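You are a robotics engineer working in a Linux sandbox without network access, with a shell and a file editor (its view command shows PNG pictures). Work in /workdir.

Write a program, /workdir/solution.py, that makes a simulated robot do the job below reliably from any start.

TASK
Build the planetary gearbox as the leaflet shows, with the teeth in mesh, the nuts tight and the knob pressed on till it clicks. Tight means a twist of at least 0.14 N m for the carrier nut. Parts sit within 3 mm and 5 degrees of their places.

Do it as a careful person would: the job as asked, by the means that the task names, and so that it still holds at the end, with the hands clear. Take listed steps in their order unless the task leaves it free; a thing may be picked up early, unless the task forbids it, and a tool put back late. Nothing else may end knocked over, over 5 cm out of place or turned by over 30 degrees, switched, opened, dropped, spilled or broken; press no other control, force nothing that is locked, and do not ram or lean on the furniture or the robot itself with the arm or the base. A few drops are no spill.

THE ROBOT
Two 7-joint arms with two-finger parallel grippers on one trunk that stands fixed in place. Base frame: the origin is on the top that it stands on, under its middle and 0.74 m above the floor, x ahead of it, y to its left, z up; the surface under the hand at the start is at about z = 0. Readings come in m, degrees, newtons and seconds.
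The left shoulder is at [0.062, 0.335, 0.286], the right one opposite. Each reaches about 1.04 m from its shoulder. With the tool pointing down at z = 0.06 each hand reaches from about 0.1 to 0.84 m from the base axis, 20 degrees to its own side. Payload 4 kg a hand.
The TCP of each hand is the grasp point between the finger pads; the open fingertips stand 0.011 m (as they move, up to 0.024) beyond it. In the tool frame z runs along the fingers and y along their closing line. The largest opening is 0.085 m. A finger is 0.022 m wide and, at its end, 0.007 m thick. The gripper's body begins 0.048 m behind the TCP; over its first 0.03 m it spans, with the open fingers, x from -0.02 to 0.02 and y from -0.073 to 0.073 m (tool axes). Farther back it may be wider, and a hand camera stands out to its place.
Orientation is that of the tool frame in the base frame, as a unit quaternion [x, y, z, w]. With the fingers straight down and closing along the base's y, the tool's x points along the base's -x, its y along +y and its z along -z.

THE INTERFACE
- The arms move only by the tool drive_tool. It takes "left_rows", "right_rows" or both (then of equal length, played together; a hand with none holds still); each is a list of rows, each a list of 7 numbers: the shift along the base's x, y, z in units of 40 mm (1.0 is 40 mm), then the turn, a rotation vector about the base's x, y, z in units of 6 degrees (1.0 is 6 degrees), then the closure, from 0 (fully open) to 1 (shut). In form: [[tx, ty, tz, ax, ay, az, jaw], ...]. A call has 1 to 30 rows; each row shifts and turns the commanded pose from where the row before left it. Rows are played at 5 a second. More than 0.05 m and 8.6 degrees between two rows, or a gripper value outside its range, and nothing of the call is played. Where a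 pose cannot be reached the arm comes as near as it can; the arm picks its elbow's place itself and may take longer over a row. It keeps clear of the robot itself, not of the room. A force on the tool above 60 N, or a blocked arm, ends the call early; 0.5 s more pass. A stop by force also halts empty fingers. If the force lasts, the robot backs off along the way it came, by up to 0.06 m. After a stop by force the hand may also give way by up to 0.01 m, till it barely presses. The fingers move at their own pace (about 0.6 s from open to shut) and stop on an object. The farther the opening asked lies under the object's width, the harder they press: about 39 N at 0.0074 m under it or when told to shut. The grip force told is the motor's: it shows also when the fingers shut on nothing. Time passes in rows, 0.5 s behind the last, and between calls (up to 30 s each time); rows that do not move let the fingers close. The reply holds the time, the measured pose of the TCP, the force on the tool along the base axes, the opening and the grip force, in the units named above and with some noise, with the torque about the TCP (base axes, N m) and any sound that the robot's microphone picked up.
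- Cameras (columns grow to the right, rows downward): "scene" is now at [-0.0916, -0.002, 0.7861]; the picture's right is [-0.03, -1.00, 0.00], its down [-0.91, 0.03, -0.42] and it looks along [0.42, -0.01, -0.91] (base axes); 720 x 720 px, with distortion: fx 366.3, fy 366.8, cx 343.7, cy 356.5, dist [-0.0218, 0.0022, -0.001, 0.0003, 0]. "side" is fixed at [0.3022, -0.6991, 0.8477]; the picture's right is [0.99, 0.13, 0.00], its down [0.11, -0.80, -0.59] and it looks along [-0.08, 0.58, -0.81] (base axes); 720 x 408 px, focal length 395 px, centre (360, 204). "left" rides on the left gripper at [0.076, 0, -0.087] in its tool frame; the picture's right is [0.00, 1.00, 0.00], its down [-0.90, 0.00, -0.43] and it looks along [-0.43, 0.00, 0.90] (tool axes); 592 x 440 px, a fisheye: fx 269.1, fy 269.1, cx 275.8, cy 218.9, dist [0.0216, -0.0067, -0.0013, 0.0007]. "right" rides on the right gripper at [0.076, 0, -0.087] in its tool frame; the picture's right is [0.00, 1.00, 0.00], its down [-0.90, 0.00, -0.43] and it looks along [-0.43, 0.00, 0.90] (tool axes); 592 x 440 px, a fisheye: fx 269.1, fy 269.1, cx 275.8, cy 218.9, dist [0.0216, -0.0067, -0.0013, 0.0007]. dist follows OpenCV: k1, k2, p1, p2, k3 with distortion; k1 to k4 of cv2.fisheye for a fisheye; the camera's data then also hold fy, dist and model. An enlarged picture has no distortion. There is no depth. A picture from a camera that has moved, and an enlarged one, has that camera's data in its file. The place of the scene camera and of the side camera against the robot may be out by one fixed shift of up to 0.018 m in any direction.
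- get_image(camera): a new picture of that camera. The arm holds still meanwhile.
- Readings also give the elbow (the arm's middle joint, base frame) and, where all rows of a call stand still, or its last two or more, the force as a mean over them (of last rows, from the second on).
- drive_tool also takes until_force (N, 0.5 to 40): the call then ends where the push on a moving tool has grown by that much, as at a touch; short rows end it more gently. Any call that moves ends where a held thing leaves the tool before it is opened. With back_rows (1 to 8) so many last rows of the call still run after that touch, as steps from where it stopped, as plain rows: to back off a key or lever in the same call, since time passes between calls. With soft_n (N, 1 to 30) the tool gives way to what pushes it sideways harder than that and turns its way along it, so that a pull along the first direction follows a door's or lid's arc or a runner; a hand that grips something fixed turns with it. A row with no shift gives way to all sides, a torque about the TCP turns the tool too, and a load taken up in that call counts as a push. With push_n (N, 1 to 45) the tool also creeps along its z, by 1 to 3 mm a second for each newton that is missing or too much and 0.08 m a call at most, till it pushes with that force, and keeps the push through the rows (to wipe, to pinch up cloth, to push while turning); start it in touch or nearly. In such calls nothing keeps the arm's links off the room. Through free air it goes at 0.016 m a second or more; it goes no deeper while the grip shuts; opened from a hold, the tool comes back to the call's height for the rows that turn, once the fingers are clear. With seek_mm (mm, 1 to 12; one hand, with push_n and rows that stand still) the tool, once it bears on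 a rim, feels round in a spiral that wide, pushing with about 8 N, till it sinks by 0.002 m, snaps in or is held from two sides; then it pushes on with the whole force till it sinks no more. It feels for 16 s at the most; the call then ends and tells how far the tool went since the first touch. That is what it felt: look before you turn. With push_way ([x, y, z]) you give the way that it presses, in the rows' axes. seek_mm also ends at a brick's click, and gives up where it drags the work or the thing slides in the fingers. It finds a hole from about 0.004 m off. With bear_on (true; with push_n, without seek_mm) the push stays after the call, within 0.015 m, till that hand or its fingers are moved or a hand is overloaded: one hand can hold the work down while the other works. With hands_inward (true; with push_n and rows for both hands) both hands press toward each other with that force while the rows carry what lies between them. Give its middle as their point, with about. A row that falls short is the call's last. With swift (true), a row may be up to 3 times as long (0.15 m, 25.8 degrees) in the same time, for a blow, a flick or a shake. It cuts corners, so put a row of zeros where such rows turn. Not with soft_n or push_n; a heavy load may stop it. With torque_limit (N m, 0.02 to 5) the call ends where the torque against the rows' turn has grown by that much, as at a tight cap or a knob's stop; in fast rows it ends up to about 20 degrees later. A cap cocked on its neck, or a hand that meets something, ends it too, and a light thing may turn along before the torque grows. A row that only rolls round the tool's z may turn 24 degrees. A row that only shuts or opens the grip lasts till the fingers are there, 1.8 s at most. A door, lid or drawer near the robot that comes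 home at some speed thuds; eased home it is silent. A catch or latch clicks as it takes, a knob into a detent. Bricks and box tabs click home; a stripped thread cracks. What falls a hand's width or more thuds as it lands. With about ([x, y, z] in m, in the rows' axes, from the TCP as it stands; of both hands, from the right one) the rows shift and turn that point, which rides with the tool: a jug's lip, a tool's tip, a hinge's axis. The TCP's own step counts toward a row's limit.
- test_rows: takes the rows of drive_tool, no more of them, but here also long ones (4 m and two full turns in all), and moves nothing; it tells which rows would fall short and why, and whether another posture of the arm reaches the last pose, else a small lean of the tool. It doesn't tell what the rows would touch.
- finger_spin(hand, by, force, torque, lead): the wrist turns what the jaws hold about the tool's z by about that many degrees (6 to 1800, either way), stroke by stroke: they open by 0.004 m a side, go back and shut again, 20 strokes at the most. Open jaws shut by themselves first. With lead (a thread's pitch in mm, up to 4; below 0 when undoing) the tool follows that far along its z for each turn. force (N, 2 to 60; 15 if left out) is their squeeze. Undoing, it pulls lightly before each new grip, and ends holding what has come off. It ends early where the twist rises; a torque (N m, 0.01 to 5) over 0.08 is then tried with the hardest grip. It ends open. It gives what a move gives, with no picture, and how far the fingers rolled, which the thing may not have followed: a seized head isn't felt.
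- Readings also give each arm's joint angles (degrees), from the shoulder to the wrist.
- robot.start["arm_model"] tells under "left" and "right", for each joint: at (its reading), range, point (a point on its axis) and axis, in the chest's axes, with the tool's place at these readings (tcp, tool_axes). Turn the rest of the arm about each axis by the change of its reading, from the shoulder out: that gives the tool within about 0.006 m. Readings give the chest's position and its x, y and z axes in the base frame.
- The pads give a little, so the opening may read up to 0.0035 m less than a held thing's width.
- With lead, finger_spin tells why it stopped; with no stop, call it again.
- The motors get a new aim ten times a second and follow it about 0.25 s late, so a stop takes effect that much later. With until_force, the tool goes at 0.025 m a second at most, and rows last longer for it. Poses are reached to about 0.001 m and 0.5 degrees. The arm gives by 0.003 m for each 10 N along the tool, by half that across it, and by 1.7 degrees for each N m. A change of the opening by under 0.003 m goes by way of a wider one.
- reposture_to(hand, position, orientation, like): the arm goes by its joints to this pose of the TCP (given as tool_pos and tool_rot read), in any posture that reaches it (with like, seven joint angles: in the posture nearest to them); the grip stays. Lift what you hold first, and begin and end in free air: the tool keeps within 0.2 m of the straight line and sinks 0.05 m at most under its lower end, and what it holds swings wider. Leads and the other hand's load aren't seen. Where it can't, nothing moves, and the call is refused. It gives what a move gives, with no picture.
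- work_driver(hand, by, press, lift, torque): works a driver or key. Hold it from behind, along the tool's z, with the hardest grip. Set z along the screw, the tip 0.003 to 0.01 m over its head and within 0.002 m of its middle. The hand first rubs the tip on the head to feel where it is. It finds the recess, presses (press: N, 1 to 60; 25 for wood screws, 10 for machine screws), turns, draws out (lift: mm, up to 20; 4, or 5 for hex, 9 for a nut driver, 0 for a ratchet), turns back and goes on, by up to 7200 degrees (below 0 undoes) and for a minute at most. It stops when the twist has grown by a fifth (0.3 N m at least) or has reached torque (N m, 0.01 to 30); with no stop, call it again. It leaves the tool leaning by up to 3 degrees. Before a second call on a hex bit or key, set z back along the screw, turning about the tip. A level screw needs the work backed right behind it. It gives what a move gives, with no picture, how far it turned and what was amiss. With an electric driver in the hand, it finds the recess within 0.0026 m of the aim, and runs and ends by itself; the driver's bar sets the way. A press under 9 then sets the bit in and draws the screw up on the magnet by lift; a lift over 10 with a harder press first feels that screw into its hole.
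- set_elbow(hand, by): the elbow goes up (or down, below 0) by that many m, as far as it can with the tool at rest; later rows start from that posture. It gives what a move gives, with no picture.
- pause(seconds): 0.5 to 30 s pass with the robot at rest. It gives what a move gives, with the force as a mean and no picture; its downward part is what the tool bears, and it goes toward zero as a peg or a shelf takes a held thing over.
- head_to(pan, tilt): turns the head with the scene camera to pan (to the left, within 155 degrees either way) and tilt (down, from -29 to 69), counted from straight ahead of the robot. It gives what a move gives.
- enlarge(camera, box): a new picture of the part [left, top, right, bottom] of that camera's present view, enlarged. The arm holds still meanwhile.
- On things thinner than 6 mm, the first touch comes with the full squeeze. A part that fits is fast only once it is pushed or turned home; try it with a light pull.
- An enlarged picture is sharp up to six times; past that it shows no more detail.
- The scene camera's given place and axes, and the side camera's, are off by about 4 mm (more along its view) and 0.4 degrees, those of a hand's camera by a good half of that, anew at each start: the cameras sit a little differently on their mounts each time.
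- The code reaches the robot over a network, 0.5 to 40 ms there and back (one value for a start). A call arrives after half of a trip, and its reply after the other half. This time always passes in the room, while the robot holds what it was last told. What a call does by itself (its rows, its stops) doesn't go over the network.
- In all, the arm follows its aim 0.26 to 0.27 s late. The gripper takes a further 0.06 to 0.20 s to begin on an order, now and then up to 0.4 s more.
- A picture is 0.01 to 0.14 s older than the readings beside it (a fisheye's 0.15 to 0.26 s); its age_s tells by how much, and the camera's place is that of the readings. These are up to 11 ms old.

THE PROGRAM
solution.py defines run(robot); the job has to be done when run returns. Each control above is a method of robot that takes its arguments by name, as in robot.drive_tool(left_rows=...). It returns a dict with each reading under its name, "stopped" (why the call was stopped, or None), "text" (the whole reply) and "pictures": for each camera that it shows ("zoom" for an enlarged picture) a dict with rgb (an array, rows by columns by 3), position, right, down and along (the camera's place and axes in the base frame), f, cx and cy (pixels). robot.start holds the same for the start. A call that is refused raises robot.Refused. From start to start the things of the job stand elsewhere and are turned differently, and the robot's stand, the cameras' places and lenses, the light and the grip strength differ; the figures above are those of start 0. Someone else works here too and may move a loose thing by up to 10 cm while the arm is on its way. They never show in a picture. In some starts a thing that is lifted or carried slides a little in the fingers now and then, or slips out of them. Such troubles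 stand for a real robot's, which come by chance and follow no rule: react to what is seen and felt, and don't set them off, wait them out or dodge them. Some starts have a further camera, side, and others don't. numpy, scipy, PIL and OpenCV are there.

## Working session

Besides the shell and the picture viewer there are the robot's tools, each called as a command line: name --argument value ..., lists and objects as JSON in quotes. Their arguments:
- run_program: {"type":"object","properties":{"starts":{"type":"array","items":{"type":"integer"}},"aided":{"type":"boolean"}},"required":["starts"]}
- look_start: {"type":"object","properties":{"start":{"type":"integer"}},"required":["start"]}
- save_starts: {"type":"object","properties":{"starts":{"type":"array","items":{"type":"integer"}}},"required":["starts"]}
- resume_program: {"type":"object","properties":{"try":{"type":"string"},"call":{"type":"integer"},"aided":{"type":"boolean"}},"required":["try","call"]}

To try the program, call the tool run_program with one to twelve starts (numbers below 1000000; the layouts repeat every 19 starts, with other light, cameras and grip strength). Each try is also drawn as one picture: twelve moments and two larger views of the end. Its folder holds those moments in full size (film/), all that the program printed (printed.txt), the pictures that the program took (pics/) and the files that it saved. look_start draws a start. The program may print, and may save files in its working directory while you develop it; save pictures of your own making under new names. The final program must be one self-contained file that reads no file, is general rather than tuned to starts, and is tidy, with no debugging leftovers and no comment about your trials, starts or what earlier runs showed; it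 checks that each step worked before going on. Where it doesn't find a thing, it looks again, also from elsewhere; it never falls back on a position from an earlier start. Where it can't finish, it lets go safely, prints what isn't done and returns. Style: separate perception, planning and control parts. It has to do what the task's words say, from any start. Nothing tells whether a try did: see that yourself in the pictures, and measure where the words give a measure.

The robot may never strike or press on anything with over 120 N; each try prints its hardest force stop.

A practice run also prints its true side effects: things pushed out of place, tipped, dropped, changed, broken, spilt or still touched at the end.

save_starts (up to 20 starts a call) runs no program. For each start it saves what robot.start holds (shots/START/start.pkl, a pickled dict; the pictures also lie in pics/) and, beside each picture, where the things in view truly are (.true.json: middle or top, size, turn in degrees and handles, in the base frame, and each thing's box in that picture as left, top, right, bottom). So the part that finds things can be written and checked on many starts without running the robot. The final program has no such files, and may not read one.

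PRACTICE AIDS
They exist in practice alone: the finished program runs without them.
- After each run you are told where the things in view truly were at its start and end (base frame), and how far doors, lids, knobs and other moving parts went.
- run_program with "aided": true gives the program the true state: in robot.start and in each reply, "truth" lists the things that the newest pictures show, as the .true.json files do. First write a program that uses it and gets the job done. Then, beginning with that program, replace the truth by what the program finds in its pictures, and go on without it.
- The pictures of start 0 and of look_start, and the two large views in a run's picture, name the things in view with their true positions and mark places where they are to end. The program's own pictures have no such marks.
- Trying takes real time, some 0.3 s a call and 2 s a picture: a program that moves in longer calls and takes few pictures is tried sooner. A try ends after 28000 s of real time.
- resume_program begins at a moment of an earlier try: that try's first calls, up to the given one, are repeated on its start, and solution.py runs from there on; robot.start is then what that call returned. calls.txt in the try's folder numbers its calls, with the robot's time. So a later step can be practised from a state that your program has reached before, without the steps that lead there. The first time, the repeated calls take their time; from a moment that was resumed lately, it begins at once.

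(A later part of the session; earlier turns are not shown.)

```bash
cd /workdir && cat src/d_control.py; sed -n 400,711p src/b_vision.py
```

```text
# ======================================================================
# Control: one arm
# ======================================================================

ROW_SHIFT, ROW_TURN, ROWS_A_CALL = 0.04, 6.0, 30
GIVE = 0.2 * MM                       # of the arm and the pads, across the tool, for each newton


class Link:
    """The robot's controls, with the newest readings."""

    def __init__(self, robot):
        self.robot, self.reading = robot, dict(robot.start)
        self.clicks = 0

    def call(self, control, **arguments):
        try:
            reply = getattr(self.robot, control)(**arguments)
        except self.robot.Refused as refusal:
            raise Setback(f'{control} was refused: {refusal}') from None
        self.reading.update(reply)
        self.clicks += any(line.startswith('heard') and ('snap' in line or 'click' in line) for line in reply['text'].splitlines())
        return reply


class Arm:
    """An arm with its gripper. Positions are those that its camera's pictures agree with."""

    def __init__(self, link, side):
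        self.link, self.side = link, side
        self.kinematics = Kinematics(link.reading['arm_model'][side], link.reading['chest position'])
        self.bias = np.zeros(3)
        self.opening = self.width
        self.parked = False
        self.rest_aim()

    def read(self, name):
        return np.array(self.link.reading[f'{self.side}_{name}'], float)

    @property
    def position(self):
        return self.read('tool_pos') + self.bias

    @property
    def axes(self):
        return Rotation.from_quat(self.read('tool_rot')).as_matrix()

    @property
    def posture(self):
        return self.read('joint angles')

    @property
    def width(self):
        return float(self.read('grip_width'))

    def rest_aim(self):
        """Takes the measured pose for the commanded one, as the robot does after a stop."""
        self.aim, self.aim_axes = self.read('tool_pos'), self.axes

    def agree_with(self, view):
        """Removes the offset between the pose readings and a picture of this hand's camera."""
        self.bias = view.given_origin - view.given_axes @ CAMERA_AXES.T @ CAMERA_MOUNT - self.read('tool_pos')

    def play(self, shifts, turns=0.0, **options):
        """Plays rows of shifts and of turns about one axis. Tells whether a touch ended them."""
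        turns = np.broadcast_to(turns, shifts.shape)
        closure = np.full(len(shifts), np.clip(1 - self.opening / FULL_OPENING, 0, 1))
        rows = np.column_stack([shifts / ROW_SHIFT, turns / ROW_TURN, closure]).tolist()
        start, shift = self.aim, shifts.sum(0)
        self.aim, self.aim_axes = start + shift, Rotation.from_rotvec(turns.sum(0), degrees=True).as_matrix() @ self.aim_axes
        self.parked &= not shifts.any()
        for first in range(0, len(rows), ROWS_A_CALL):
            reply = self.link.call('drive_tool', **{f'{self.side}_rows': rows[first:first + ROWS_A_CALL]}, **options)
            if 'as much as was asked' in (reply['stopped'] or ''):
                self.aim = start + shift * ((self.read('tool_pos') - start) @ shift) / (shift @ shift)
                return True
            if reply['stopped'] or 'out of reach' in reply['text']:
                self.rest_aim()
                raise Setback(f"the {self.side} arm stopped: {reply['stopped'] or 'out of reach'}")
        return False

    def shift(self, shift, turn=np.zeros(3), pace=0.02):
        """Moves gently by a shift and a turn, at most by pace in a row."""
        count = 1 + int(np.ceil(1.6 * max(np.linalg.norm(shift) / pace, np.linalg.norm(turn) / 5)))
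        shares = np.sin(np.pi * (np.arange(count) + 0.5) / count)[:, None]
        self.play(shift * shares / shares.sum(), turn * shares / shares.sum())

    def jiggle(self, shift, radius, twist):
        """Makes a shift, circles round its end and twists to and fro."""
        t = np.linspace(0, 1, 25)[:, None]
        path = np.minimum(8 * t, 1) * shift + radius * (1 - (2 * t - 1)**4) * unit(720 * t[:, 0])
        self.play(np.diff(path, axis=0), np.diff(twist * np.sin(2 * np.pi * t), axis=0) * UP)

    def move(self, position, axes=None, pace=0.02):
        turn = np.zeros(3) if axes is None else rotation_between(self.aim_axes, axes)
        self.shift(position - self.bias - self.aim, turn, pace)

    def rise(self, height, pace=0.015):
        """Lifts the TCP straight up to a height."""
        if height > self.position[2] + MM:
            self.shift((height - self.bias[2] - self.aim[2]) * UP, pace=pace)

    def feel_down(self, height, force, pace=2 * MM):
        """Lowers the TCP toward a height. Tells whether it touched something on the way."""
        drop = self.bias[2] + self.aim[2] - height
        count = int(np.ceil(drop / pace))
        return drop > 0.1 * MM and self.play(np.tile(-drop / count * UP, (count, 1)), until_force=force)

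    def force(self):
        """The mean force on the tool at rest."""
        self.play(np.zeros((4, 3)))
        return self.read('mean force')

    def set_opening(self, opening):
        self.opening = float(np.clip(opening, 0, FULL_OPENING))
        self.play(np.zeros((3, 3)))

    def holds(self, grasp):
        if grasp.rough:
            return self.width > self.opening + 4 * MM
        return self.opening < grasp.width and abs(self.width - grasp.width) < 3.8 * MM

    def take_posture(self, posture):
        position, axes = (pose[0] for pose in self.kinematics.forward(posture[None])[:2])
        reply = self.link.call('reposture_to', hand=self.side, position=position.tolist(), like=posture.tolist(),
                               orientation=Rotation.from_matrix(axes).as_quat().tolist())
        self.aim, self.aim_axes, self.parked = position, axes, False
        if reply['stopped'] or np.linalg.norm(self.read('tool_pos') - position) > 0.01:
            self.rest_aim()
            raise Setback(f"the {self.side} arm stopped: {reply['stopped'] or 'short of its aim'}")

    def screw(self, angle, lead, torque):
        """Turns what lies between the fingers. Gives the twist that ended the turn, or 0."""
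        reply = self.link.call('finger_spin', hand=self.side, by=angle, lead=lead, torque=torque)
        self.opening = self.width
        self.rest_aim()
        stopped = reply['stopped'] or ''
        if 'rose to the torque' in reply['text']:
            return torque
        if twist := re.search(r'about (\d+\.\d+) N m', stopped):
            return float(twist[1])
        if stopped:
            raise Setback(f'the fingers could not turn: {stopped}')
        return 0


# ======================================================================
# Control: looking
# ======================================================================

class Eyes:
    """Takes pictures with the head's camera and those of the hands."""

    def __init__(self, link, arms):
        self.link, self.arms = link, arms
        self.cameras = {name: Camera() for name in ('scene', *arms)}
        self.lenses = {}

    def overview(self, name):
        self.link.call('pause', seconds=0.5)
        picture = self.link.call('get_image', camera=name)['pictures'][name]
        self.lenses[name] = picture
        spheres = np.vstack([POST] + [arm.kinematics.body(arm.posture) for arm in self.arms.values()])
        return Overview(View(picture, self.cameras[name]), spheres)

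    def close_up(self, arm, solids, margin):
        """An enlarged picture of these upright cylinders by a hand's camera."""
        self.link.call('pause', seconds=0.5)
        lens, camera = self.lenses[arm.side], self.cameras[arm.side]
        right, down, along = (arm.axes @ CAMERA_AXES).T
        now = View({**lens, 'position': arm.position + arm.axes @ CAMERA_MOUNT, 'right': right, 'down': down, 'along': along}, camera)
        pixels = now.project(on_circles(solids + [0, 0, margin, 0], 12)[0])
        size = np.array(lens['rgb'].shape[1::-1])
        first, last = np.clip(pixels.min(0), 0, size - 40), np.clip(pixels.max(0) + 1, 40, size)
        box = [int(value) for value in (*first, *np.maximum(last, first + 40))]
        view = View(self.link.call('enlarge', camera=arm.side, box=box)['pictures']['zoom'], camera)
        arm.agree_with(view)
        return view
        x = x * priors
        lean = Rotation.from_rotvec(x[3] * hinge + x[4] * np.cross(UP, hinge), degrees=True).as_matrix() @ thing.lean
        return Thing(thing.kind, thing.foot + x[:3] + (thing.lean - lean) @ top, thing.yaw + x[5], True, lean)

    x = np.zeros(6)
    wide = 2.5 if thing.kind is RING else 1
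    for span in np.array([1.1, 0.8, 0.6]) * MM * wide:
        now = posed(x)
        pixels, across, strength = find_edges(view, view.log, now.place(points), now.place(normals) - now.foot, span)
        seen = strength > 0.12 * span / MM / 16

        def misfit(x):
            return ((view.project(posed(x).place(points)) - pixels) * across).sum(1)[seen] / (0.15 * MM * wide)

        def robust(x):
            e = misfit(x)
            return np.concatenate([0.4 * np.sign(e) * np.sqrt(np.log1p(e * e)), x])

        x = least_squares(robust, x, diff_step=1e-4, x_scale=0.1, max_nfev=25).x
    return posed(x), (abs(misfit(x)) < 1.5).sum() / len(points)


def locate_part(view, guess, span, heights=(0,), slack=(0.3 * MM, 0.1, 0.1), hinge=unit(0), turn=0):
    """Searches for a part within span of the guess, at these heights over it and turned by up to turn.

    Gives None if the part isn't there.
    """
    part = guess.kind
    step = (1.2 if part in (RING, CARRIER) else 0.8) * MM
    matcher, mask = Matcher(view, guess.foot, 0.45 * step), view.mask(part.colour)
    line = np.arange(-int(span / step), int(span / step) + 1) * step
    best, best_score = None, -1
    for height in heights:
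        shifts = np.stack(np.meshgrid(line, line, [height]), -1).reshape(-1, 3)
        for yaw in guess.yaw + np.arange(-turn, turn + 1, 2):
            scores = matcher.part_score(Thing(part, guess.foot, yaw, lean=guess.lean), shifts, mask)
            if scores.max() > best_score:
                best, best_score = Thing(part, guess.foot + shifts[scores.argmax()], yaw, lean=guess.lean), scores.max()
    thing, support = refine_part(view, best, slack, hinge)
    painted = view.sample(mask, thing.place(on_circles(part.paint, 24)[0]), 0).mean()
    return thing if support > 0.25 and painted > 0.5 else None


def locate_on_seat(view, seat, base):
    """The part that sits on a seat or is stuck above it, or None."""
    seated = Thing(seat.part, seat.foot(base, seat.height), base.yaw, True)
    for heights in ([0], np.arange(0, seat.entry - seat.height + 3 * MM, 2 * MM)):
        thing = locate_part(view, seated, 0.003, heights=heights)
        if thing:
            ray = thing.foot + thing.kind.rims[0, 3] * UP - view.origin
            thing.foot = thing.foot + ray * ((seated.foot - thing.foot)[:2] @ ray[:2]) / (ray[:2] @ ray[:2])
            if seat.holds(thing, base):
                break
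    return thing


def greyness(view):
    """An image that is 1 on bare metal, 0 on the table and undefined on other colours."""
    log = cv2.GaussianBlur(view.log, (0, 0), 0.8) - view.camera.table.astype(np.float32)
    grey = np.array(HUES['grey'], np.float32)
    hue = chroma(log)
    share = hue @ grey / (grey @ grey)
    other = (np.linalg.norm(hue - np.clip(share, -0.5, 1.3)[..., None] * grey, axis=-1) > 0.2) | (log.max(-1) < -1.5)
    return np.select([view.log.min(-1) > GLARE, other], [1, np.nan], np.clip(share, 0, 1)).astype(np.float32)


def locate_base(views, guess, spans=(4, 2, 1.5), calibrate=False):
    """Fits the outline of the base's plate, and with calibrate the camera's error too. None if it isn't there."""
    points, normals = outline(PLATE_HALF, PLATE_HALF, 50)
    points += (PLATE_TOP - PLATE_BEVEL) * UP
    camera = views[0].camera
    images = [greyness(view) for view in views]
    priors = np.array([0.03, 0.03, 10] + [0.003] * 3 + [0.007] * 3)
    start = camera.error

    def posed(x):
        x = x * priors[:len(x)]
        return Thing('base', guess.foot + [x[0], x[1], 0], guess.yaw + x[2], True), start + x[3:] if calibrate else start

    x = np.zeros(9 if calibrate else 3)
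    for span in np.array(spans) * MM:
        base, camera.error = posed(x)
        border, outward = base.place(points), base.place(normals) - base.foot
        edges = []
        for view, image in zip(views, images):
            pixels, across, strength = find_edges(view, image, border, outward, span, falling=True)
            edges.append((view, pixels, across, strength > min(0.2 * span / MM / 16, 0.08)))

        def misfit(x):
            base, error = posed(x)
            return np.concatenate([((view.project(base.place(points), error) - pixels) * across).sum(1)[seen]
                                   for view, pixels, across, seen in edges])

        def robust(x):
            e = misfit(x) / (span / 6)
            return np.concatenate([0.4 * np.sign(e) * np.sqrt(np.log1p(e * e)), x])

        x = least_squares(robust, x, diff_step=1e-4, x_scale=0.1, max_nfev=30).x
    sides = np.concatenate([np.flatnonzero(seen) // 50 for *_, seen in edges])[abs(misfit(x)) < 0.5 * MM]
    fitted = min(np.sum(sides % 2 == 0), np.sum(sides % 2 == 1)) >= 12 * len(views)
    base, camera.error = posed(x) if fitted else (None, start)
    return base


def turn_to_pins(views, base):
    """The base, turned by the quarter turns that put its pins where the pictures have them."""
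    points, normals = on_circles(circles(*around(36, 5.9, 15), *around(36, 1.6, 60)), 24)
    matchers = [Matcher(view, base.foot, 0.4 * MM) for view in views]
    turned = [Thing('base', base.foot, base.yaw + 90 * k, True) for k in range(4)]
    return max(turned, key=lambda b: sum(m.edge_score(b.place(points), b.place(normals) - b.foot, np.zeros((1, 3)))[0]
                                         for m in matchers))


# ======================================================================
# Perception: parts that may lie in any way
# ======================================================================

def cast(part, feet, axes, origin, rays):
    """For each pose of a part and each ray: how far off it meets the part, and whether that has its colour there."""
    rays, axis = rays.astype(np.float32), axes[:, :, 2].astype(np.float32)
    climb = axis @ rays.T + 1e-6
    spread = 1 - climb**2 + 1e-5
    depth, coloured = np.full(climb.shape, np.inf, np.float32), np.zeros(climb.shape, bool)
    for tube in part.tubes:
        start = ((origin - feet) / MM - axes[:, :, :2] @ tube.at).astype(np.float32)
        height = (start * axis).sum(1, keepdims=True)
        closest = (height * climb - start @ rays.T) / spread
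        miss = (start**2).sum(1, keepdims=True) - height**2 - closest**2 * spread
        ends = (tube.bottom - height) / climb, (tube.top - height) / climb
        along = np.clip(closest, np.minimum(*ends), np.maximum(*ends))
        meets = (miss + (along - closest)**2 * spread < tube.radius**2) & (along < depth)
        if tube.bore:
            meets &= miss + np.maximum((ends[0] - closest)**2, (ends[1] - closest)**2) * spread > tube.bore**2
        depth, coloured = np.where(meets, along, depth), np.where(meets, tube.coloured, coloured)
    return depth * MM, coloured


class Silhouette:
    """A part's colour round a place in a picture, less what the known things hide or account for."""

    def __init__(self, view, part, middle, reach, known, count=40):
        self.view, self.part, self.middle, self.origin = view, part, middle, view.origin
        self.distance = np.linalg.norm(middle - self.origin)
        self.step = 2 * reach / (count - 1)
        self.frame = Rotation.align_vectors([middle - self.origin], [UP])[0].as_matrix()
        line = np.linspace(-reach, reach, count)
        rays = np.stack(np.meshgrid(line, line, [self.distance]), -1).reshape(-1, 3) @ self.frame.T
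        self.rays = rays / np.linalg.norm(rays, axis=1, keepdims=True)
        mask = cv2.GaussianBlur(view.likeness(part, middle), (0, 0), 0.35 * self.step * view.scale(middle))
        colour = view.sample(mask, self.origin + rays)
        ignored = np.isnan(colour) | view.hidden(self.rays)
        for thing in known:
            if thing.kind == 'rack' and part is NUT:
                floor = (self.origin + self.rays * (0.003 - self.origin[2]) / self.rays[:, 2:] - thing.foot) @ thing.axes
                ignored |= (abs(floor[:, :2]) < np.add(RACK_HALF, 0.006)).all(1) & (colour > 0.3)
            elif isinstance(thing.kind, Part) and level_distance(thing.foot, middle) < thing.kind.radius + 2 * reach:
                shifts = np.vstack([np.zeros(3), 1.5 * MM * unit(np.arange(0, 360, 60))])
                depth, _ = cast(thing.kind, thing.foot + shifts, np.tile(thing.axes, (7, 1, 1)), self.origin, self.rays)
                ignored |= np.isfinite(depth).any(0) if thing.kind.colour == part.colour else depth[0] < self.distance - 0.008
        self.weight = (~ignored).astype(np.float32)
        self.colour = np.where(ignored, 0, colour).astype(np.float32)

    @cached_property
    def matcher(self):
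        return Matcher(self.view, self.middle, 0.035 * self.part.radius)

    def overlap(self, feet, axes):
        """For each pose, the area that model and picture share and that which either covers."""
        coloured = cast(self.part, feet, axes, self.origin, self.rays)[1].astype(np.float32)
        shared = coloured @ self.colour
        return np.array([shared, coloured @ self.weight + self.colour.sum() - shared])

    def rim_score(self, feet, axes):
        """For each pose, how well the rims on the end that faces the camera show, and how far it faces the camera."""
        facing = axes[:, :, 2] @ -self.frame[:, 2]
        scores = np.zeros(len(feet))
        for rims, shown in ((self.part.rims, facing > 0), (self.part.under, facing < 0)):
            if len(rims) and shown.any():
                points, normals = on_circles(rims, 16)
                turns = axes[shown].transpose(0, 2, 1)
                scores[shown] = self.matcher.agreement(feet[shown, None] + points @ turns, np.cross(UP, normals) @ turns)
        return scores, np.clip(2.5 * abs(facing) - 0.25, 0, 1)

    def fullness(self, points):
        """How much of the colour lies within the part's radius of each point."""
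        count = round(np.sqrt(len(self.rays)))
        local = (points - self.origin) @ self.frame
        cells = local[..., :2] * self.distance / local[..., 2:] / self.step + (count - 1) / 2
        kernel = cv2.getStructuringElement(cv2.MORPH_ELLIPSE, (int(1.9 * self.part.radius / self.step) | 1,) * 2)
        return remap(cv2.filter2D(self.colour.reshape(count, count), -1, kernel / kernel.sum(), borderType=cv2.BORDER_CONSTANT), cells, 0)


def fit_pose(silhouettes, part, middle, lean):
    """Searches for the pose that agrees best with the pictures, from about this place and lean. Gives its score too."""
    random = np.random.default_rng(0)
    middles = np.tile(middle, (400, 1))
    turns = Rotation.from_euler('zyz', random.uniform([0, lean, 0], [360, lean, 360], (400, 3)), degrees=True)
    for spread in np.geomspace(1, 0.04, 14):
        middles = middles + random.normal(size=middles.shape) * spread * (0.002 + 0.1 * part.radius)
        turns = Rotation.from_rotvec(random.normal(size=middles.shape) * spread * 15, degrees=True) * turns
        axes = turns.as_matrix()
        middles[:, 2] = np.maximum(middles[:, 2], part.drop(axes[:, 2, 2]) - MM)
        feet = middles - part.belly[1] * axes[:, :, 2]
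        shared, covered = sum(silhouette.overlap(feet, axes) for silhouette in silhouettes)
        rims, shown = np.stack([silhouette.rim_score(feet, axes) for silhouette in silhouettes], 1)
        scores = shared / (covered + 1) + 0.4 * ((rims * shown).sum(0) + 0.4) / (shown.sum(0) + 0.8)
        best = np.tile(np.argsort(-scores)[:20], 8)
        middles, turns = middles[best], turns[best]
    foot, axes = feet[best[0]], axes[best[0]]
    lean = Rotation.align_vectors([axes[:, 2]], [UP])[0].as_matrix()
    return settled(Thing(part, foot, float(heading_of(lean.T @ axes[:, 0])), True, lean)), scores.max()


def locate_stray(views, part, place, span, known):
    """The likeliest pose, within span of a place, of a part that is none of the known things, and its score."""
    line = np.arange(-span, span + MM, 2.5 * MM)
    points = np.stack(np.meshgrid(place[0] + line, place[1] + line, np.arange(5, 66, 3) * MM), -1).reshape(-1, 3)
    reach = 1.5 * (span + part.radius) + 0.02
    fullness = sum(np.sqrt(Silhouette(view, part, over(place, 0.02), reach, known, int(reach / 0.7 / MM)).fullness(points) + 1e-3)
                   for view in views)
    leans = (0, 60, 120, 180) if len(part.under) else (0, 30) if part.offset else (0, 40, 80)
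    fits, least = [], 0.65 * fullness.max()
    while len(fits) < 6 * len(leans) and fullness.max() > least:
        middle = points[fullness.argmax()]
        fullness[level_distance(points, middle) < 1.1 * part.radius] = 0
        silhouettes = [Silhouette(view, part, middle, 1.5 * part.radius, known) for view in views]
        fits += [fit_pose(silhouettes, part, middle, lean) for lean in leans]
    return max(fits, key=lambda fit: fit[1], default=(None, 0))


def settled(thing):
    """A fitted part with the upper face for its top, if both are alike, and standing flat if it does within the fit's error."""
    part = thing.kind
    middle, axis = thing.place(part.belly[1] * UP), thing.lean[:, 2]
    axis = -axis if axis[2] < 0 and not len(part.under) else axis
    axis = UP if axis[2] > np.cos(max(2 * MM / part.radius, 0.04)) else axis
    foot = middle - part.belly[1] * axis
    for floor in (0, PLATE_TOP) if axis is UP else ():
        foot[2] = floor if -2 * MM < foot[2] - floor < 1.5 * MM else foot[2]
    return Thing(part, foot, thing.yaw, True, Rotation.align_vectors([axis], [UP])[0].as_matrix())


# ======================================================================
# Perception: what is known of the table
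# ======================================================================

class Scene:
    """The room, the base with what is built on it, and the things that lie about."""

    def __init__(self):
        self.room = Room()
        self.base = self.rack = None
        self.loose, self.built = [], []
        self.surveyed = False         # what turns up after that may have fallen

    def things(self):
        things = [thing for thing in (self.base, self.rack, *self.loose) if thing and thing.doubt < 2]
        return things + [Thing(seat.part, seat.foot(self.base, seat.height), self.base.yaw, True) for seat in self.built]

    def solids(self, but=None):
        return np.vstack([thing.solids() for thing in self.things() if thing is not but] + [NOTHING])

    def lying(self, part, unsure=False):
        return [thing for thing in self.loose if thing.kind is part and thing.doubt < 2 and thing.unsure == unsure]

    def lacks(self, part):
        """Whether fewer of a part are known than the kit has."""
        return len(self.lying(part)) + sum(seat.part is part for seat in self.built) < part.count

    def add(self, thing):
        """Notes a part that has been measured, in place of what was supposed to lie there."""
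        self.loose = [other for other in self.loose if level_distance(other.footing, thing.footing) > 0.016
                      or other.exact and not other.unsure and other.doubt < 2] + [thing]

    def update(self, overview):
        seen = overview.things(self.room)
        for thing in seen:
            if thing.kind == 'base' and not (self.base and level_distance(self.base.foot, thing.foot) < 0.02):
                thing.yaw = nearest(thing.yaw, self.base.yaw, 90) if self.base else thing.yaw
                self.base = thing
            elif thing.kind == 'rack' and not (self.rack and level_distance(self.rack.foot, thing.foot) < 0.018):
                self.move_rack(thing)
        taken = np.vstack([thing.solids() for thing in (self.base, self.rack, *self.lying(BEARING)) if thing] + [NOTHING])
        new = [thing for thing in seen if isinstance(thing.kind, Part) and (level_distance(taken, thing.foot) > taken[:, 2] + 0.004).all()]
        gone = []
        for thing in self.loose:
            near = [other for other in new if other.kind is thing.kind and level_distance(other.foot, thing.footing) < 0.018]
            if near:
                new.remove(near[0])
                thing.doubt -= thing.doubt > near[0].doubt
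            elif thing.kind is not BEARING and not thing.tipped and thing.foot[2] < 0.005:
                gone += [thing] * bool(overview.shows(thing, thing.kind.radius + 0.02))
        for thing in gone:
            thing.doubt += 1 + any(other.kind is thing.kind for other in new)
        if self.surveyed and self.lacks(BEARING):
            new += [Thing(BEARING, speck.foot) for speck in new if speck.kind is NUT]
        for thing in new:
            thing.unsure = self.surveyed
        self.loose = [thing for thing in self.loose if thing.doubt < 3] + new

    def move_rack(self, rack):
        """Notes the rack's place, and that of the bearings on it."""
        pegs = np.array([(k * RACK_PITCH, 0, PEG_TOP) for k in range(-2, 3)])
        if self.rack:
            rack.yaw = nearest(rack.yaw, self.rack.yaw, 180)
            for thing in [thing for thing in self.loose if thing.kind is BEARING]:
                distances = np.linalg.norm(self.rack.place(pegs) - thing.foot, axis=1)
                if distances.min() < 0.02:
                    thing.foot, thing.exact, thing.doubt = rack.place(pegs)[distances.argmin()], False, 0
        else:
            self.loose += [Thing(BEARING, foot) for foot in rack.place(pegs)]
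        self.rack = rack
```

```bash
cd /workdir && sed -n 1,399p src/b_vision.py
```

```text
# ======================================================================
# Perception: cameras and colours
# ======================================================================

# Log ratios red/green and blue/green, less those of the table top.
HUES = {'table': (0, 0), 'grey': (0.15, 0.15), 'blue': (-0.2, 0.5), 'yellow': (0.27, -0.85),
        'orange': (0.68, -0.45), 'red': (1.08, 0.03), 'green': (-0.48, -0.26)}
LABELS = {name: k for k, name in enumerate([*HUES, 'dark', 'unseen'])}
GLARE = np.log(235)
CAMERA_MOUNT = np.array([75.8, 0, -86.7]) * MM
CAMERA_AXES = np.array([[0, 1, 0], [-0.9027, 0, -0.4302], [-0.4302, 0, 0.9027]]).T


def remap(image, pixels, outside=np.nan):
    """Samples a float image at pixels of any shape."""
    flat = pixels.reshape(-1, 2).astype(np.float32)
    grid = np.resize(flat, (len(flat) // 1000 + 1, 1000, 2))
    values = cv2.remap(image, grid, None, cv2.INTER_LINEAR, borderValue=[outside] * 4)
    return values.reshape(-1, *image.shape[2:])[:len(flat)].reshape(pixels.shape[:-1] + image.shape[2:])


def chroma(log):
    return np.stack([log[..., 0] - log[..., 1], log[..., 2] - log[..., 1]], -1)


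class Camera:
    """What has been learnt about a camera: its error on the mount and how it renders the table's colour."""

    def __init__(self):
        self.error = np.zeros(6)      # shift (m) and turn (rad) in its own axes
        self.shift = np.zeros(3)      # shift in the base frame
        self.table = None
        self.calibrated = False


class View:
    """A picture with its geometry."""

    def __init__(self, picture, camera):
        self.picture, self.camera = picture, camera
        u, _, vt = np.linalg.svd(np.array([picture['right'], picture['down'], picture['along']]).T)
        self.given_axes = u @ vt
        self.given_origin = np.array(picture['position'], float)

    def frame(self, error=None):
        error = self.camera.error if error is None else error
        origin = self.given_origin + self.given_axes @ error[:3] + self.camera.shift
        return origin, self.given_axes @ Rotation.from_rotvec(error[3:]).as_matrix()

    @property
    def origin(self):
        return self.frame()[0]

    def project(self, points, error=None):
        """Pixels of points; far outside the picture for those behind the camera."""
        origin, axes = self.frame(error)
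        local = (points - origin) @ axes
        depth = np.maximum(local[..., 2], 1e-6)
        x, y = local[..., 0] / depth, local[..., 1] / depth
        picture = self.picture
        if picture.get('model') == 'fisheye':
            k, r = picture['dist'], np.hypot(x, y) + 1e-12
            t = np.arctan(r)
            gain = np.where(t < 1.05, t * (1 + k[0] * t**2 + k[1] * t**4 + k[2] * t**6 + k[3] * t**8) / r, 100)
            x, y = x * gain, y * gain
        elif 'dist' in picture:
            k1, k2, p1, p2, k3 = picture['dist']
            s = np.minimum(x * x + y * y, 4)
            gain = 1 + k1 * s + k2 * s**2 + k3 * s**3
            x, y = x * gain + 2 * p1 * x * y + p2 * (s + 2 * x * x), y * gain + p1 * (s + 2 * y * y) + 2 * p2 * x * y
        pixels = np.stack([picture['cx'] + picture['f'] * x, picture['cy'] + picture.get('fy', picture['f']) * y], -1)
        return np.clip(pixels - 0.5, -1e4, 1e4)

    def sample(self, image, points, outside=np.nan):
        return remap(image, self.project(points), outside)

    def hidden(self, rays):
        """Which rays of a hand's camera end on its open fingers."""
        local = rays @ self.given_axes @ CAMERA_AXES.T
        tips = CAMERA_MOUNT + local * (0.012 - CAMERA_MOUNT[2]) / local[:, 2:]
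        return (tips[:, 0] < 0.014) & (abs(tips[:, 1]) > 0.038)

    def scale(self, point):
        """Pixels per m at a point."""
        return self.picture['f'] / np.linalg.norm(point - self.origin)

    @cached_property
    def log(self):
        return np.log(cv2.GaussianBlur(self.picture['rgb'].astype(np.float32), (0, 0), 0.6) + 8)

    @cached_property
    def bright(self):
        """The log brightness of the picture's light, plain areas."""
        return min(np.percentile(self.log.max(-1), 95), self.camera.table[1] + 0.2)

    def learn_table_colour(self, points):
        """Takes the commonest light colour at these points for the table's."""
        log = self.sample(self.log, points).reshape(-1, 3)
        log = log[log[:, 1] > 4.2]
        if len(log) < 300:
            raise Setback('the table is not in view')
        hue = chroma(log)
        alike = np.linalg.norm(hue[::len(hue) // 200, None] - hue, axis=-1) < 0.04
        self.camera.table = np.median(log[alike[alike.sum(1).argmax()]], 0)

    def labels(self, log, light):
        """The colour class of each log colour, where the bare table has this log brightness."""
        hue = chroma(log - self.camera.table)
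        shade = log.max(-1) - light
        nearest_hue = np.stack([np.linalg.norm(hue - h, axis=-1) for h in HUES.values()]).argmin(0)
        dull = (nearest_hue <= LABELS['grey']) | (shade < -1.5)
        cases = {'unseen': np.isnan(shade), 'grey': log.min(-1) > GLARE, 'dark': dull & (shade < -0.62)}
        return np.select(list(cases.values()), [LABELS[name] for name in cases], nearest_hue).astype(np.uint8)

    def mask(self, colour):
        """Where the picture has a colour, as a float image."""
        if colour == 'dark':
            return (self.log.max(-1) < self.bright - 0.55).astype(np.float32)
        way = np.subtract(HUES[colour], HUES['grey'])
        hue = chroma(self.log - self.camera.table) - HUES['grey']
        depth = hue @ way / np.linalg.norm(way)
        return ((depth > (0.42 if colour == 'green' else 0.28)) & (depth > 0.87 * np.linalg.norm(hue, axis=-1))).astype(np.float32)

    def likeness(self, part, near):
        """Where the picture looks like the coloured faces of a part near some point, from 0 to 1."""
        if part.colour != 'dark':
            return self.mask(part.colour)
        light = self.log.max(-1)
        dull = np.linalg.norm(chroma(self.log - self.camera.table) - HUES['grey'], axis=-1) < 0.25
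        if part is BEARING:
            seal = cv2.getStructuringElement(cv2.MORPH_ELLIPSE, (int(4.5 * MM * self.scale(near)) | 1,) * 2)
            return (dull & (cv2.morphologyEx(light, cv2.MORPH_BLACKHAT, seal) > 0.35)).astype(np.float32)
        return (dull * np.clip((self.bright - 0.2 - light) / 0.7, 0, 1)).astype(np.float32)


# ======================================================================
# Perception: the table from afar
# ======================================================================

CELL = 2.5 * MM
MAP = np.stack(np.meshgrid(np.arange(-0.5, 1.0, CELL), np.arange(-1.0, 1.0, CELL), [0.008], indexing='ij'), -1)[:, :, 0]
AHEAD = np.s_[240:380:2, 260:540:2]


def disc(radius):
    size = 2 * int(round(radius / CELL)) + 1
    return cv2.getStructuringElement(cv2.MORPH_ELLIPSE, (size, size))


def cell_of(point):
    index = np.round((np.asarray(point)[:2] - MAP[0, 0, :2]) / CELL).astype(int)
    return tuple(np.clip(index, 0, np.array(MAP.shape[:2]) - 1))


def hidden_by(spheres, origin):
    """The map cells that these spheres (x, y, z, radius) hide from a point."""
    rays = (MAP[::3, ::3] - origin).astype(np.float32)
    rays /= np.linalg.norm(rays, axis=-1, keepdims=True)
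    hidden = np.zeros(rays.shape[:2], bool)
    for centre, radius in zip((spheres[:, :3] - origin).astype(np.float32), spheres[:, 3]):
        distance = np.linalg.norm(centre)
        if distance > 1.2 * radius + 0.01:
            hidden |= rays @ centre > np.sqrt(distance**2 - radius**2)
    return cv2.resize(hidden.astype(np.uint8), MAP.shape[1::-1], interpolation=cv2.INTER_NEAREST) > 0


class Overview:
    """A picture laid out on the table's plane and sorted into colours."""

    def __init__(self, view, robot_spheres):
        self.view = view
        hidden = hidden_by(robot_spheres, view.origin)
        if view.camera.table is None:
            view.learn_table_colour(MAP[AHEAD][~hidden[AHEAD]])
        log = view.sample(view.log, MAP)
        tint = cv2.blur(np.nan_to_num(log) - view.camera.table.astype(np.float32), (3, 3))
        plain = (np.linalg.norm(chroma(tint), axis=-1) < 0.06) & (abs(tint[..., 1]) < 0.33) & ~hidden
        self.table = cv2.morphologyEx(plain.astype(np.uint8), cv2.MORPH_OPEN, disc(0.008)) > 0
        weight = cv2.blur(self.table.astype(np.float32), (41, 41))
        total = cv2.blur(np.where(self.table[..., None], log, 0).astype(np.float32), (41, 41))
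        bare = (total + 0.02 * view.camera.table) / (weight[..., None] + 0.02)
        self.labels = view.labels(log, bare[..., 1])
        self.contrast = abs(log - bare).max(-1) + 2 * np.linalg.norm(chroma(log - bare), axis=-1)
        self.masked = hidden | (self.labels == LABELS['unseen'])
        sharp = view.picture['f'] * view.origin[2] / ((MAP - view.origin)**2).sum(-1) > 1 / (5 * MM)
        self.clearance = sharp * CELL * cv2.distanceTransform((~self.masked).astype(np.uint8), cv2.DIST_L2, 5)

    def shows(self, thing, margin):
        """Whether the picture shows the table sharply for this far round a thing's middle."""
        return self.clearance[cell_of(thing.foot)] > margin

    def blobs(self, colour, allowed, gaps=CELL):
        """The patches of a colour, each as the map points in it."""
        mask = ((self.labels == LABELS[colour]) & allowed).astype(np.uint8)
        count, index, stats, _ = cv2.connectedComponentsWithStats(cv2.morphologyEx(mask, cv2.MORPH_CLOSE, disc(gaps)))
        for k in range(1, count):
            if stats[k, cv2.CC_STAT_AREA] * CELL**2 > (7 * MM)**2:
                yield MAP[index == k]

    def things(self, room):
        """What lies on the table where it can be seen well."""
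        free = room.open_table(MAP)
        found = []
        for part, least, most in ((RING, 0.09, 0.17), (SUN, 0.02, 0.08), (PLANET, 0.02, 0.08),
                                  (CARRIER, 0.04, 0.11), (KNOB, 0.018, 0.065)):
            for points in self.blobs(part.colour, free, 2 * CELL):
                centre = circle_centre(points) if part is RING else points.mean(0) * [1, 1, 0]
                if least < bounding_box(points)[1][0] < most and len(points) * CELL**2 > (15 * MM)**2:
                    lobes = (((points - centre) @ [1, 1j, 0])**3).sum()
                    found.append(Thing(part, centre, np.angle(lobes, deg=True) / 3 if part.period else 0.0))
        found += self.oblongs('base', (PLATE_HALF, PLATE_HALF), 'grey', free) + self.oblongs('rack', RACK_HALF, 'dark', free)
        bulk = np.vstack([thing.solids() for thing in found] + [NOTHING])
        found += [Thing(NUT, spot) for spot in self.specks(free) if (level_distance(bulk, spot) > bulk[:, 2] + 0.008).all()]
        for thing in found:
            thing.doubt = 0 if self.shows(thing, 0.025) else 1
        return [thing for thing in found if self.shows(thing, 0.01) and self.stands_alone(thing)]

    def specks(self, free):
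        """Places where something of a nut's size differs from the table round it."""
        inner, outer = disc(0.0075).astype(np.float32), disc(0.027) - np.pad(disc(0.017), 4).astype(np.float32)
        contrast = np.fmin(self.contrast, 0.8).astype(np.float32)
        shown = (~self.masked).astype(np.float32)
        round_about = cv2.filter2D(contrast * shown, -1, outer) / (cv2.filter2D(shown, -1, outer) + 1e-3)
        scores = cv2.filter2D(contrast, -1, inner / inner.sum()) - round_about
        dull = np.isin(self.labels, [LABELS[name] for name in ('table', 'grey', 'dark')]).astype(np.float32)
        peaks = (scores == cv2.dilate(scores, disc(0.015))) & (scores > 0.36) & (round_about < 0.3)
        peaks &= (cv2.blur(dull, (9, 9)) > 0.7) & ~self.masked
        return MAP[peaks & (cv2.erode(free.astype(np.uint8), disc(0.015)) > 0)] * [1, 1, 0]

    def oblongs(self, kind, half, colour, free):
        """The thing with this outline, if the picture has its colour inside of it and the table outside."""
        shown = free & ~self.masked
        table = self.labels == LABELS['table']
        image = cv2.blur((((self.labels == LABELS[colour]) * 1.0 - table) * shown).astype(np.float32), (3, 3))
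        points, normals = outline(*half, 12)
        probes = np.vstack([points - 0.005 * normals, points + 0.005 * normals])
        weights = np.repeat([1, -1], len(points)) / len(points)

        def best_of(centres, yaws):
            scores = np.array([remap(image, (centres[:, None] + probes @ spin(UP, yaw).T - MAP[0, 0])[..., 1::-1] / CELL, 0) @ weights
                               for yaw in yaws])
            turn, place = np.unravel_index(scores.argmax(), scores.shape)
            return scores.max(), centres[place], yaws[turn]

        centres = MAP[::2, ::2][cv2.blur((shown & ~table).astype(np.float32), (9, 9))[::2, ::2] > 0.8] * [1, 1, 0]
        if not len(centres):
            return []
        _, centre, yaw = best_of(centres, np.arange(0, 90 if half[0] == half[1] else 180, 4.0))
        nearby = np.stack(np.meshgrid(*[np.arange(-5, 6) * MM] * 2, [0]), -1).reshape(-1, 3)
        score, centre, yaw = best_of(centre + nearby, yaw + np.arange(-4, 4.1, 0.5))
        return [Thing(kind, centre, yaw)] if score > 1.15 else []

    def stands_alone(self, thing):
        """Whether the table shows round a part, as it doesn't round one that is printed or built in."""
        if not isinstance(thing.kind, Part):
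            return True
        cells = [cell_of(thing.foot + (thing.kind.radius + 0.017) * unit(a)) for a in range(0, 360, 15)]
        shown = [self.labels[cell] == LABELS['table'] for cell in cells if not self.masked[cell]]
        return sum(shown) > 0.3 * len(shown)


def outline(half_length, half_breadth, count):
    """Points on the sides of a rectangle, so many on each, and the outward normals there."""
    normals = np.repeat(unit(np.arange(4) * 90.0), count, 0)
    points = normals + np.cross(UP, normals) * np.tile(np.linspace(-0.92, 0.92, count), 4)[:, None]
    return points * [half_length, half_breadth, 0], normals


def bounding_box(points):
    """Middle, (length, breadth) and heading of the least rectangle round some points."""
    (x, y), (a, b), angle = cv2.minAreaRect(points[:, :2].astype(np.float32))
    return np.array([x, y, 0]), (max(a, b) + CELL, min(a, b) + CELL), angle if a >= b else angle + 90


def circle_centre(points):
    terms = np.column_stack([2 * points[:, :2], np.ones(len(points))])
    return np.append(np.linalg.lstsq(terms, (points[:, :2]**2).sum(1), rcond=None)[0][:2], 0)


def camera_shift(origin, seen, known):
    """The shift of a camera that takes the places it has seen to the known ones."""
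    pairs = [(a.foot, b.foot) for a in seen for b in known
             if a.kind == b.kind and level_distance(a.foot, b.foot) < 0.035]
    if not pairs:
        return np.zeros(3)
    a, b = np.array(pairs).transpose(1, 0, 2)

    def misfit(shift):
        moved = origin + shift + (a - origin) * (origin[2] + shift[2]) / origin[2]
        return np.concatenate([(moved - b)[:, :2].ravel() / 0.003, shift / 0.015])

    return least_squares(misfit, np.zeros(3), loss='soft_l1').x


def read_room(overviews, shoulders):
    """The table's edges and the leaflet's foot, from where the table's colour shows."""
    table = np.any([overview.table for overview in overviews], 0).astype(np.uint8)
    _, index, stats, _ = cv2.connectedComponentsWithStats(table)
    table = index == 1 + stats[1:, cv2.CC_STAT_AREA].argmax()
    centre, _, yaw = bounding_box(MAP[table])
    ahead = unit(nearest(yaw + 90, heading_of(centre), 180))
    across = np.cross(UP, ahead)
    edges = [(normal, (MAP[table] @ normal).max() + CELL) for normal in (ahead, -ahead, across, -across)]
    walls = []
    for normal, limit in edges:
        beyond = (abs(MAP @ normal - limit - 0.03) < 0.01) & (level_distance(MAP, centre) < 0.7)
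        labels = np.concatenate([overview.labels[beyond & ~overview.masked] for overview in overviews])
        if (limit - shoulders @ normal).min() > 0.13 and np.sum(labels == LABELS['dark']) <= 0.2 * len(labels):
            walls.append((normal, limit))
    feet = []
    for place in np.arange(-edges[3][1] + 0.05, edges[2][1] - 0.05, 0.005):
        line = place * across + (edges[0][1] - np.arange(0.15, 0.36, CELL))[:, None] * ahead
        shows = [table[cell_of(point)] for point in line]
        if any(shows) and not shows[0]:
            feet.append(line[shows.index(True)] + 0.004 * ahead)
    return Room(edges, walls, longest_line(np.array(feet), heading_of(ahead)) if len(feet) > 30 else None)


def longest_line(points, heading):
    """Middle, normal and half length of the line, about square to a heading, that most of the points lie on."""
    normals = unit(heading + np.arange(-20, 20.1, 0.5))
    depths = normals @ points.T
    near = abs(depths[:, :, None] - depths[:, None]) < 0.005
    turn, through = np.unravel_index(near.sum(-1).argmax(), depths.shape)
    normal, along = normals[turn], np.cross(UP, normals[turn])
    first, last = np.sort(points[near[turn, through]] @ along)[[0, -1]]
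    return normal * depths[turn, through] + along * (first + last) / 2, normal, (last - first) / 2


# ======================================================================
# Perception: parts and base close up
# ======================================================================

def on_circles(rows, count):
    """Points on level circles, and the outward normals there."""
    normals = np.tile(unit(np.arange(count) * 360 / count), (len(rows), 1))
    rows = np.repeat(rows, count, 0)
    return rows[:, [0, 1, 3]] + normals * rows[:, 2:3], normals


class Matcher:
    """Scores places of a model by the edges and colours that a picture has there."""

    def __init__(self, view, near, blur):
        self.view = view
        scale = view.scale(near)
        self.sigma = max(blur * scale, 0.7)
        smooth = cv2.GaussianBlur(view.log, (0, 0), self.sigma)
        gx, gy = (cv2.Sobel(smooth, cv2.CV_32F, *order, scale=self.sigma / 8) for order in ((1, 0), (0, 1)))
        xx, yy, xy = (gx * gx).sum(-1), (gy * gy).sum(-1), (gx * gy).sum(-1)
        self.edges = np.stack([xx - yy, 2 * xy], -1) / (xx + yy + 0.035**2)[..., None]

    def agreement(self, points, tangents, shifts=0.0):
        """How well the picture's edges run along the tangents, on average over each set of shifted points."""
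        middle = points + np.mean(shifts, 0) if np.ndim(shifts) else points
        run = self.view.project(middle + tangents * MM) - self.view.project(middle)
        angle = 2 * np.arctan2(run[..., 0], -run[..., 1])
        found = self.view.sample(self.edges, points + shifts, 0)
        return np.maximum(found[..., 0] * np.cos(angle) + found[..., 1] * np.sin(angle), 0).mean(-1)

    def edge_score(self, points, normals, shifts):
        """For each shift, how well the picture's edges run along level ones with these normals."""
        return self.agreement(points, np.cross(UP, normals), shifts[:, None])

    def part_score(self, thing, shifts, mask):
        (rims, normals), (paint, _) = on_circles(thing.kind.rims, 24), on_circles(thing.kind.paint, 12)
        painted = self.view.sample(mask, thing.place(paint) + shifts[:, None], 0).mean(1)
        scores = painted.copy()
        worth = painted >= 0.6 * painted.max()
        scores[worth] += 2 * self.edge_score(thing.place(rims), thing.place(normals) - thing.foot, shifts[worth])
        return scores


def find_edges(view, image, points, normals, span, falling=False):
    """Looks along each normal for the clearest edge. Gives its pixel, the normal in pixels per m, and its strength."""
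    steps = np.linspace(-span, span, 33)
    profile = view.sample(image, points[:, None] + steps[:, None] * normals[:, None])
    slope = gaussian_filter1d(profile, 1.3, axis=1, order=1, mode='nearest')
    strength = np.nan_to_num(-slope if falling else np.linalg.norm(slope, axis=-1))
    k = (strength * (1 - 0.5 * (steps / span)**2))[:, 1:-1].argmax(1) + 1
    a, b, c = (strength[np.arange(len(k)), k + d] for d in (-1, 0, 1))
    offset = steps[k] + (steps[1] - steps[0]) * np.clip(0.5 * (a - c) / np.minimum(a - 2 * b + c, -1e-9), -1, 1)
    run = view.project(points + np.cross(UP, normals) * MM) - view.project(points)
    across = run[:, ::-1] * [1, -1] / (np.linalg.norm(run, axis=1, keepdims=True) + 1e-9)
    return view.project(points + offset[:, None] * normals), across / view.scale(points.mean(0)), b * (b >= np.maximum(a, c))


def refine_part(view, thing, slack, hinge):
    """Fits a part's rims to the picture. Gives the part and the share of the rims that found their edge.

    slack holds how far it may lie from the guess: along z (m), and turned about the hinge and across it (degrees).
    """
    points, normals = on_circles(thing.kind.rims, 60)
    top = UP * thing.kind.rims[0, 3]
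    priors = np.array([0.01, 0.01, slack[0], slack[1], slack[2], 10 if thing.kind.period else 0.001])

    def posed(x):
```

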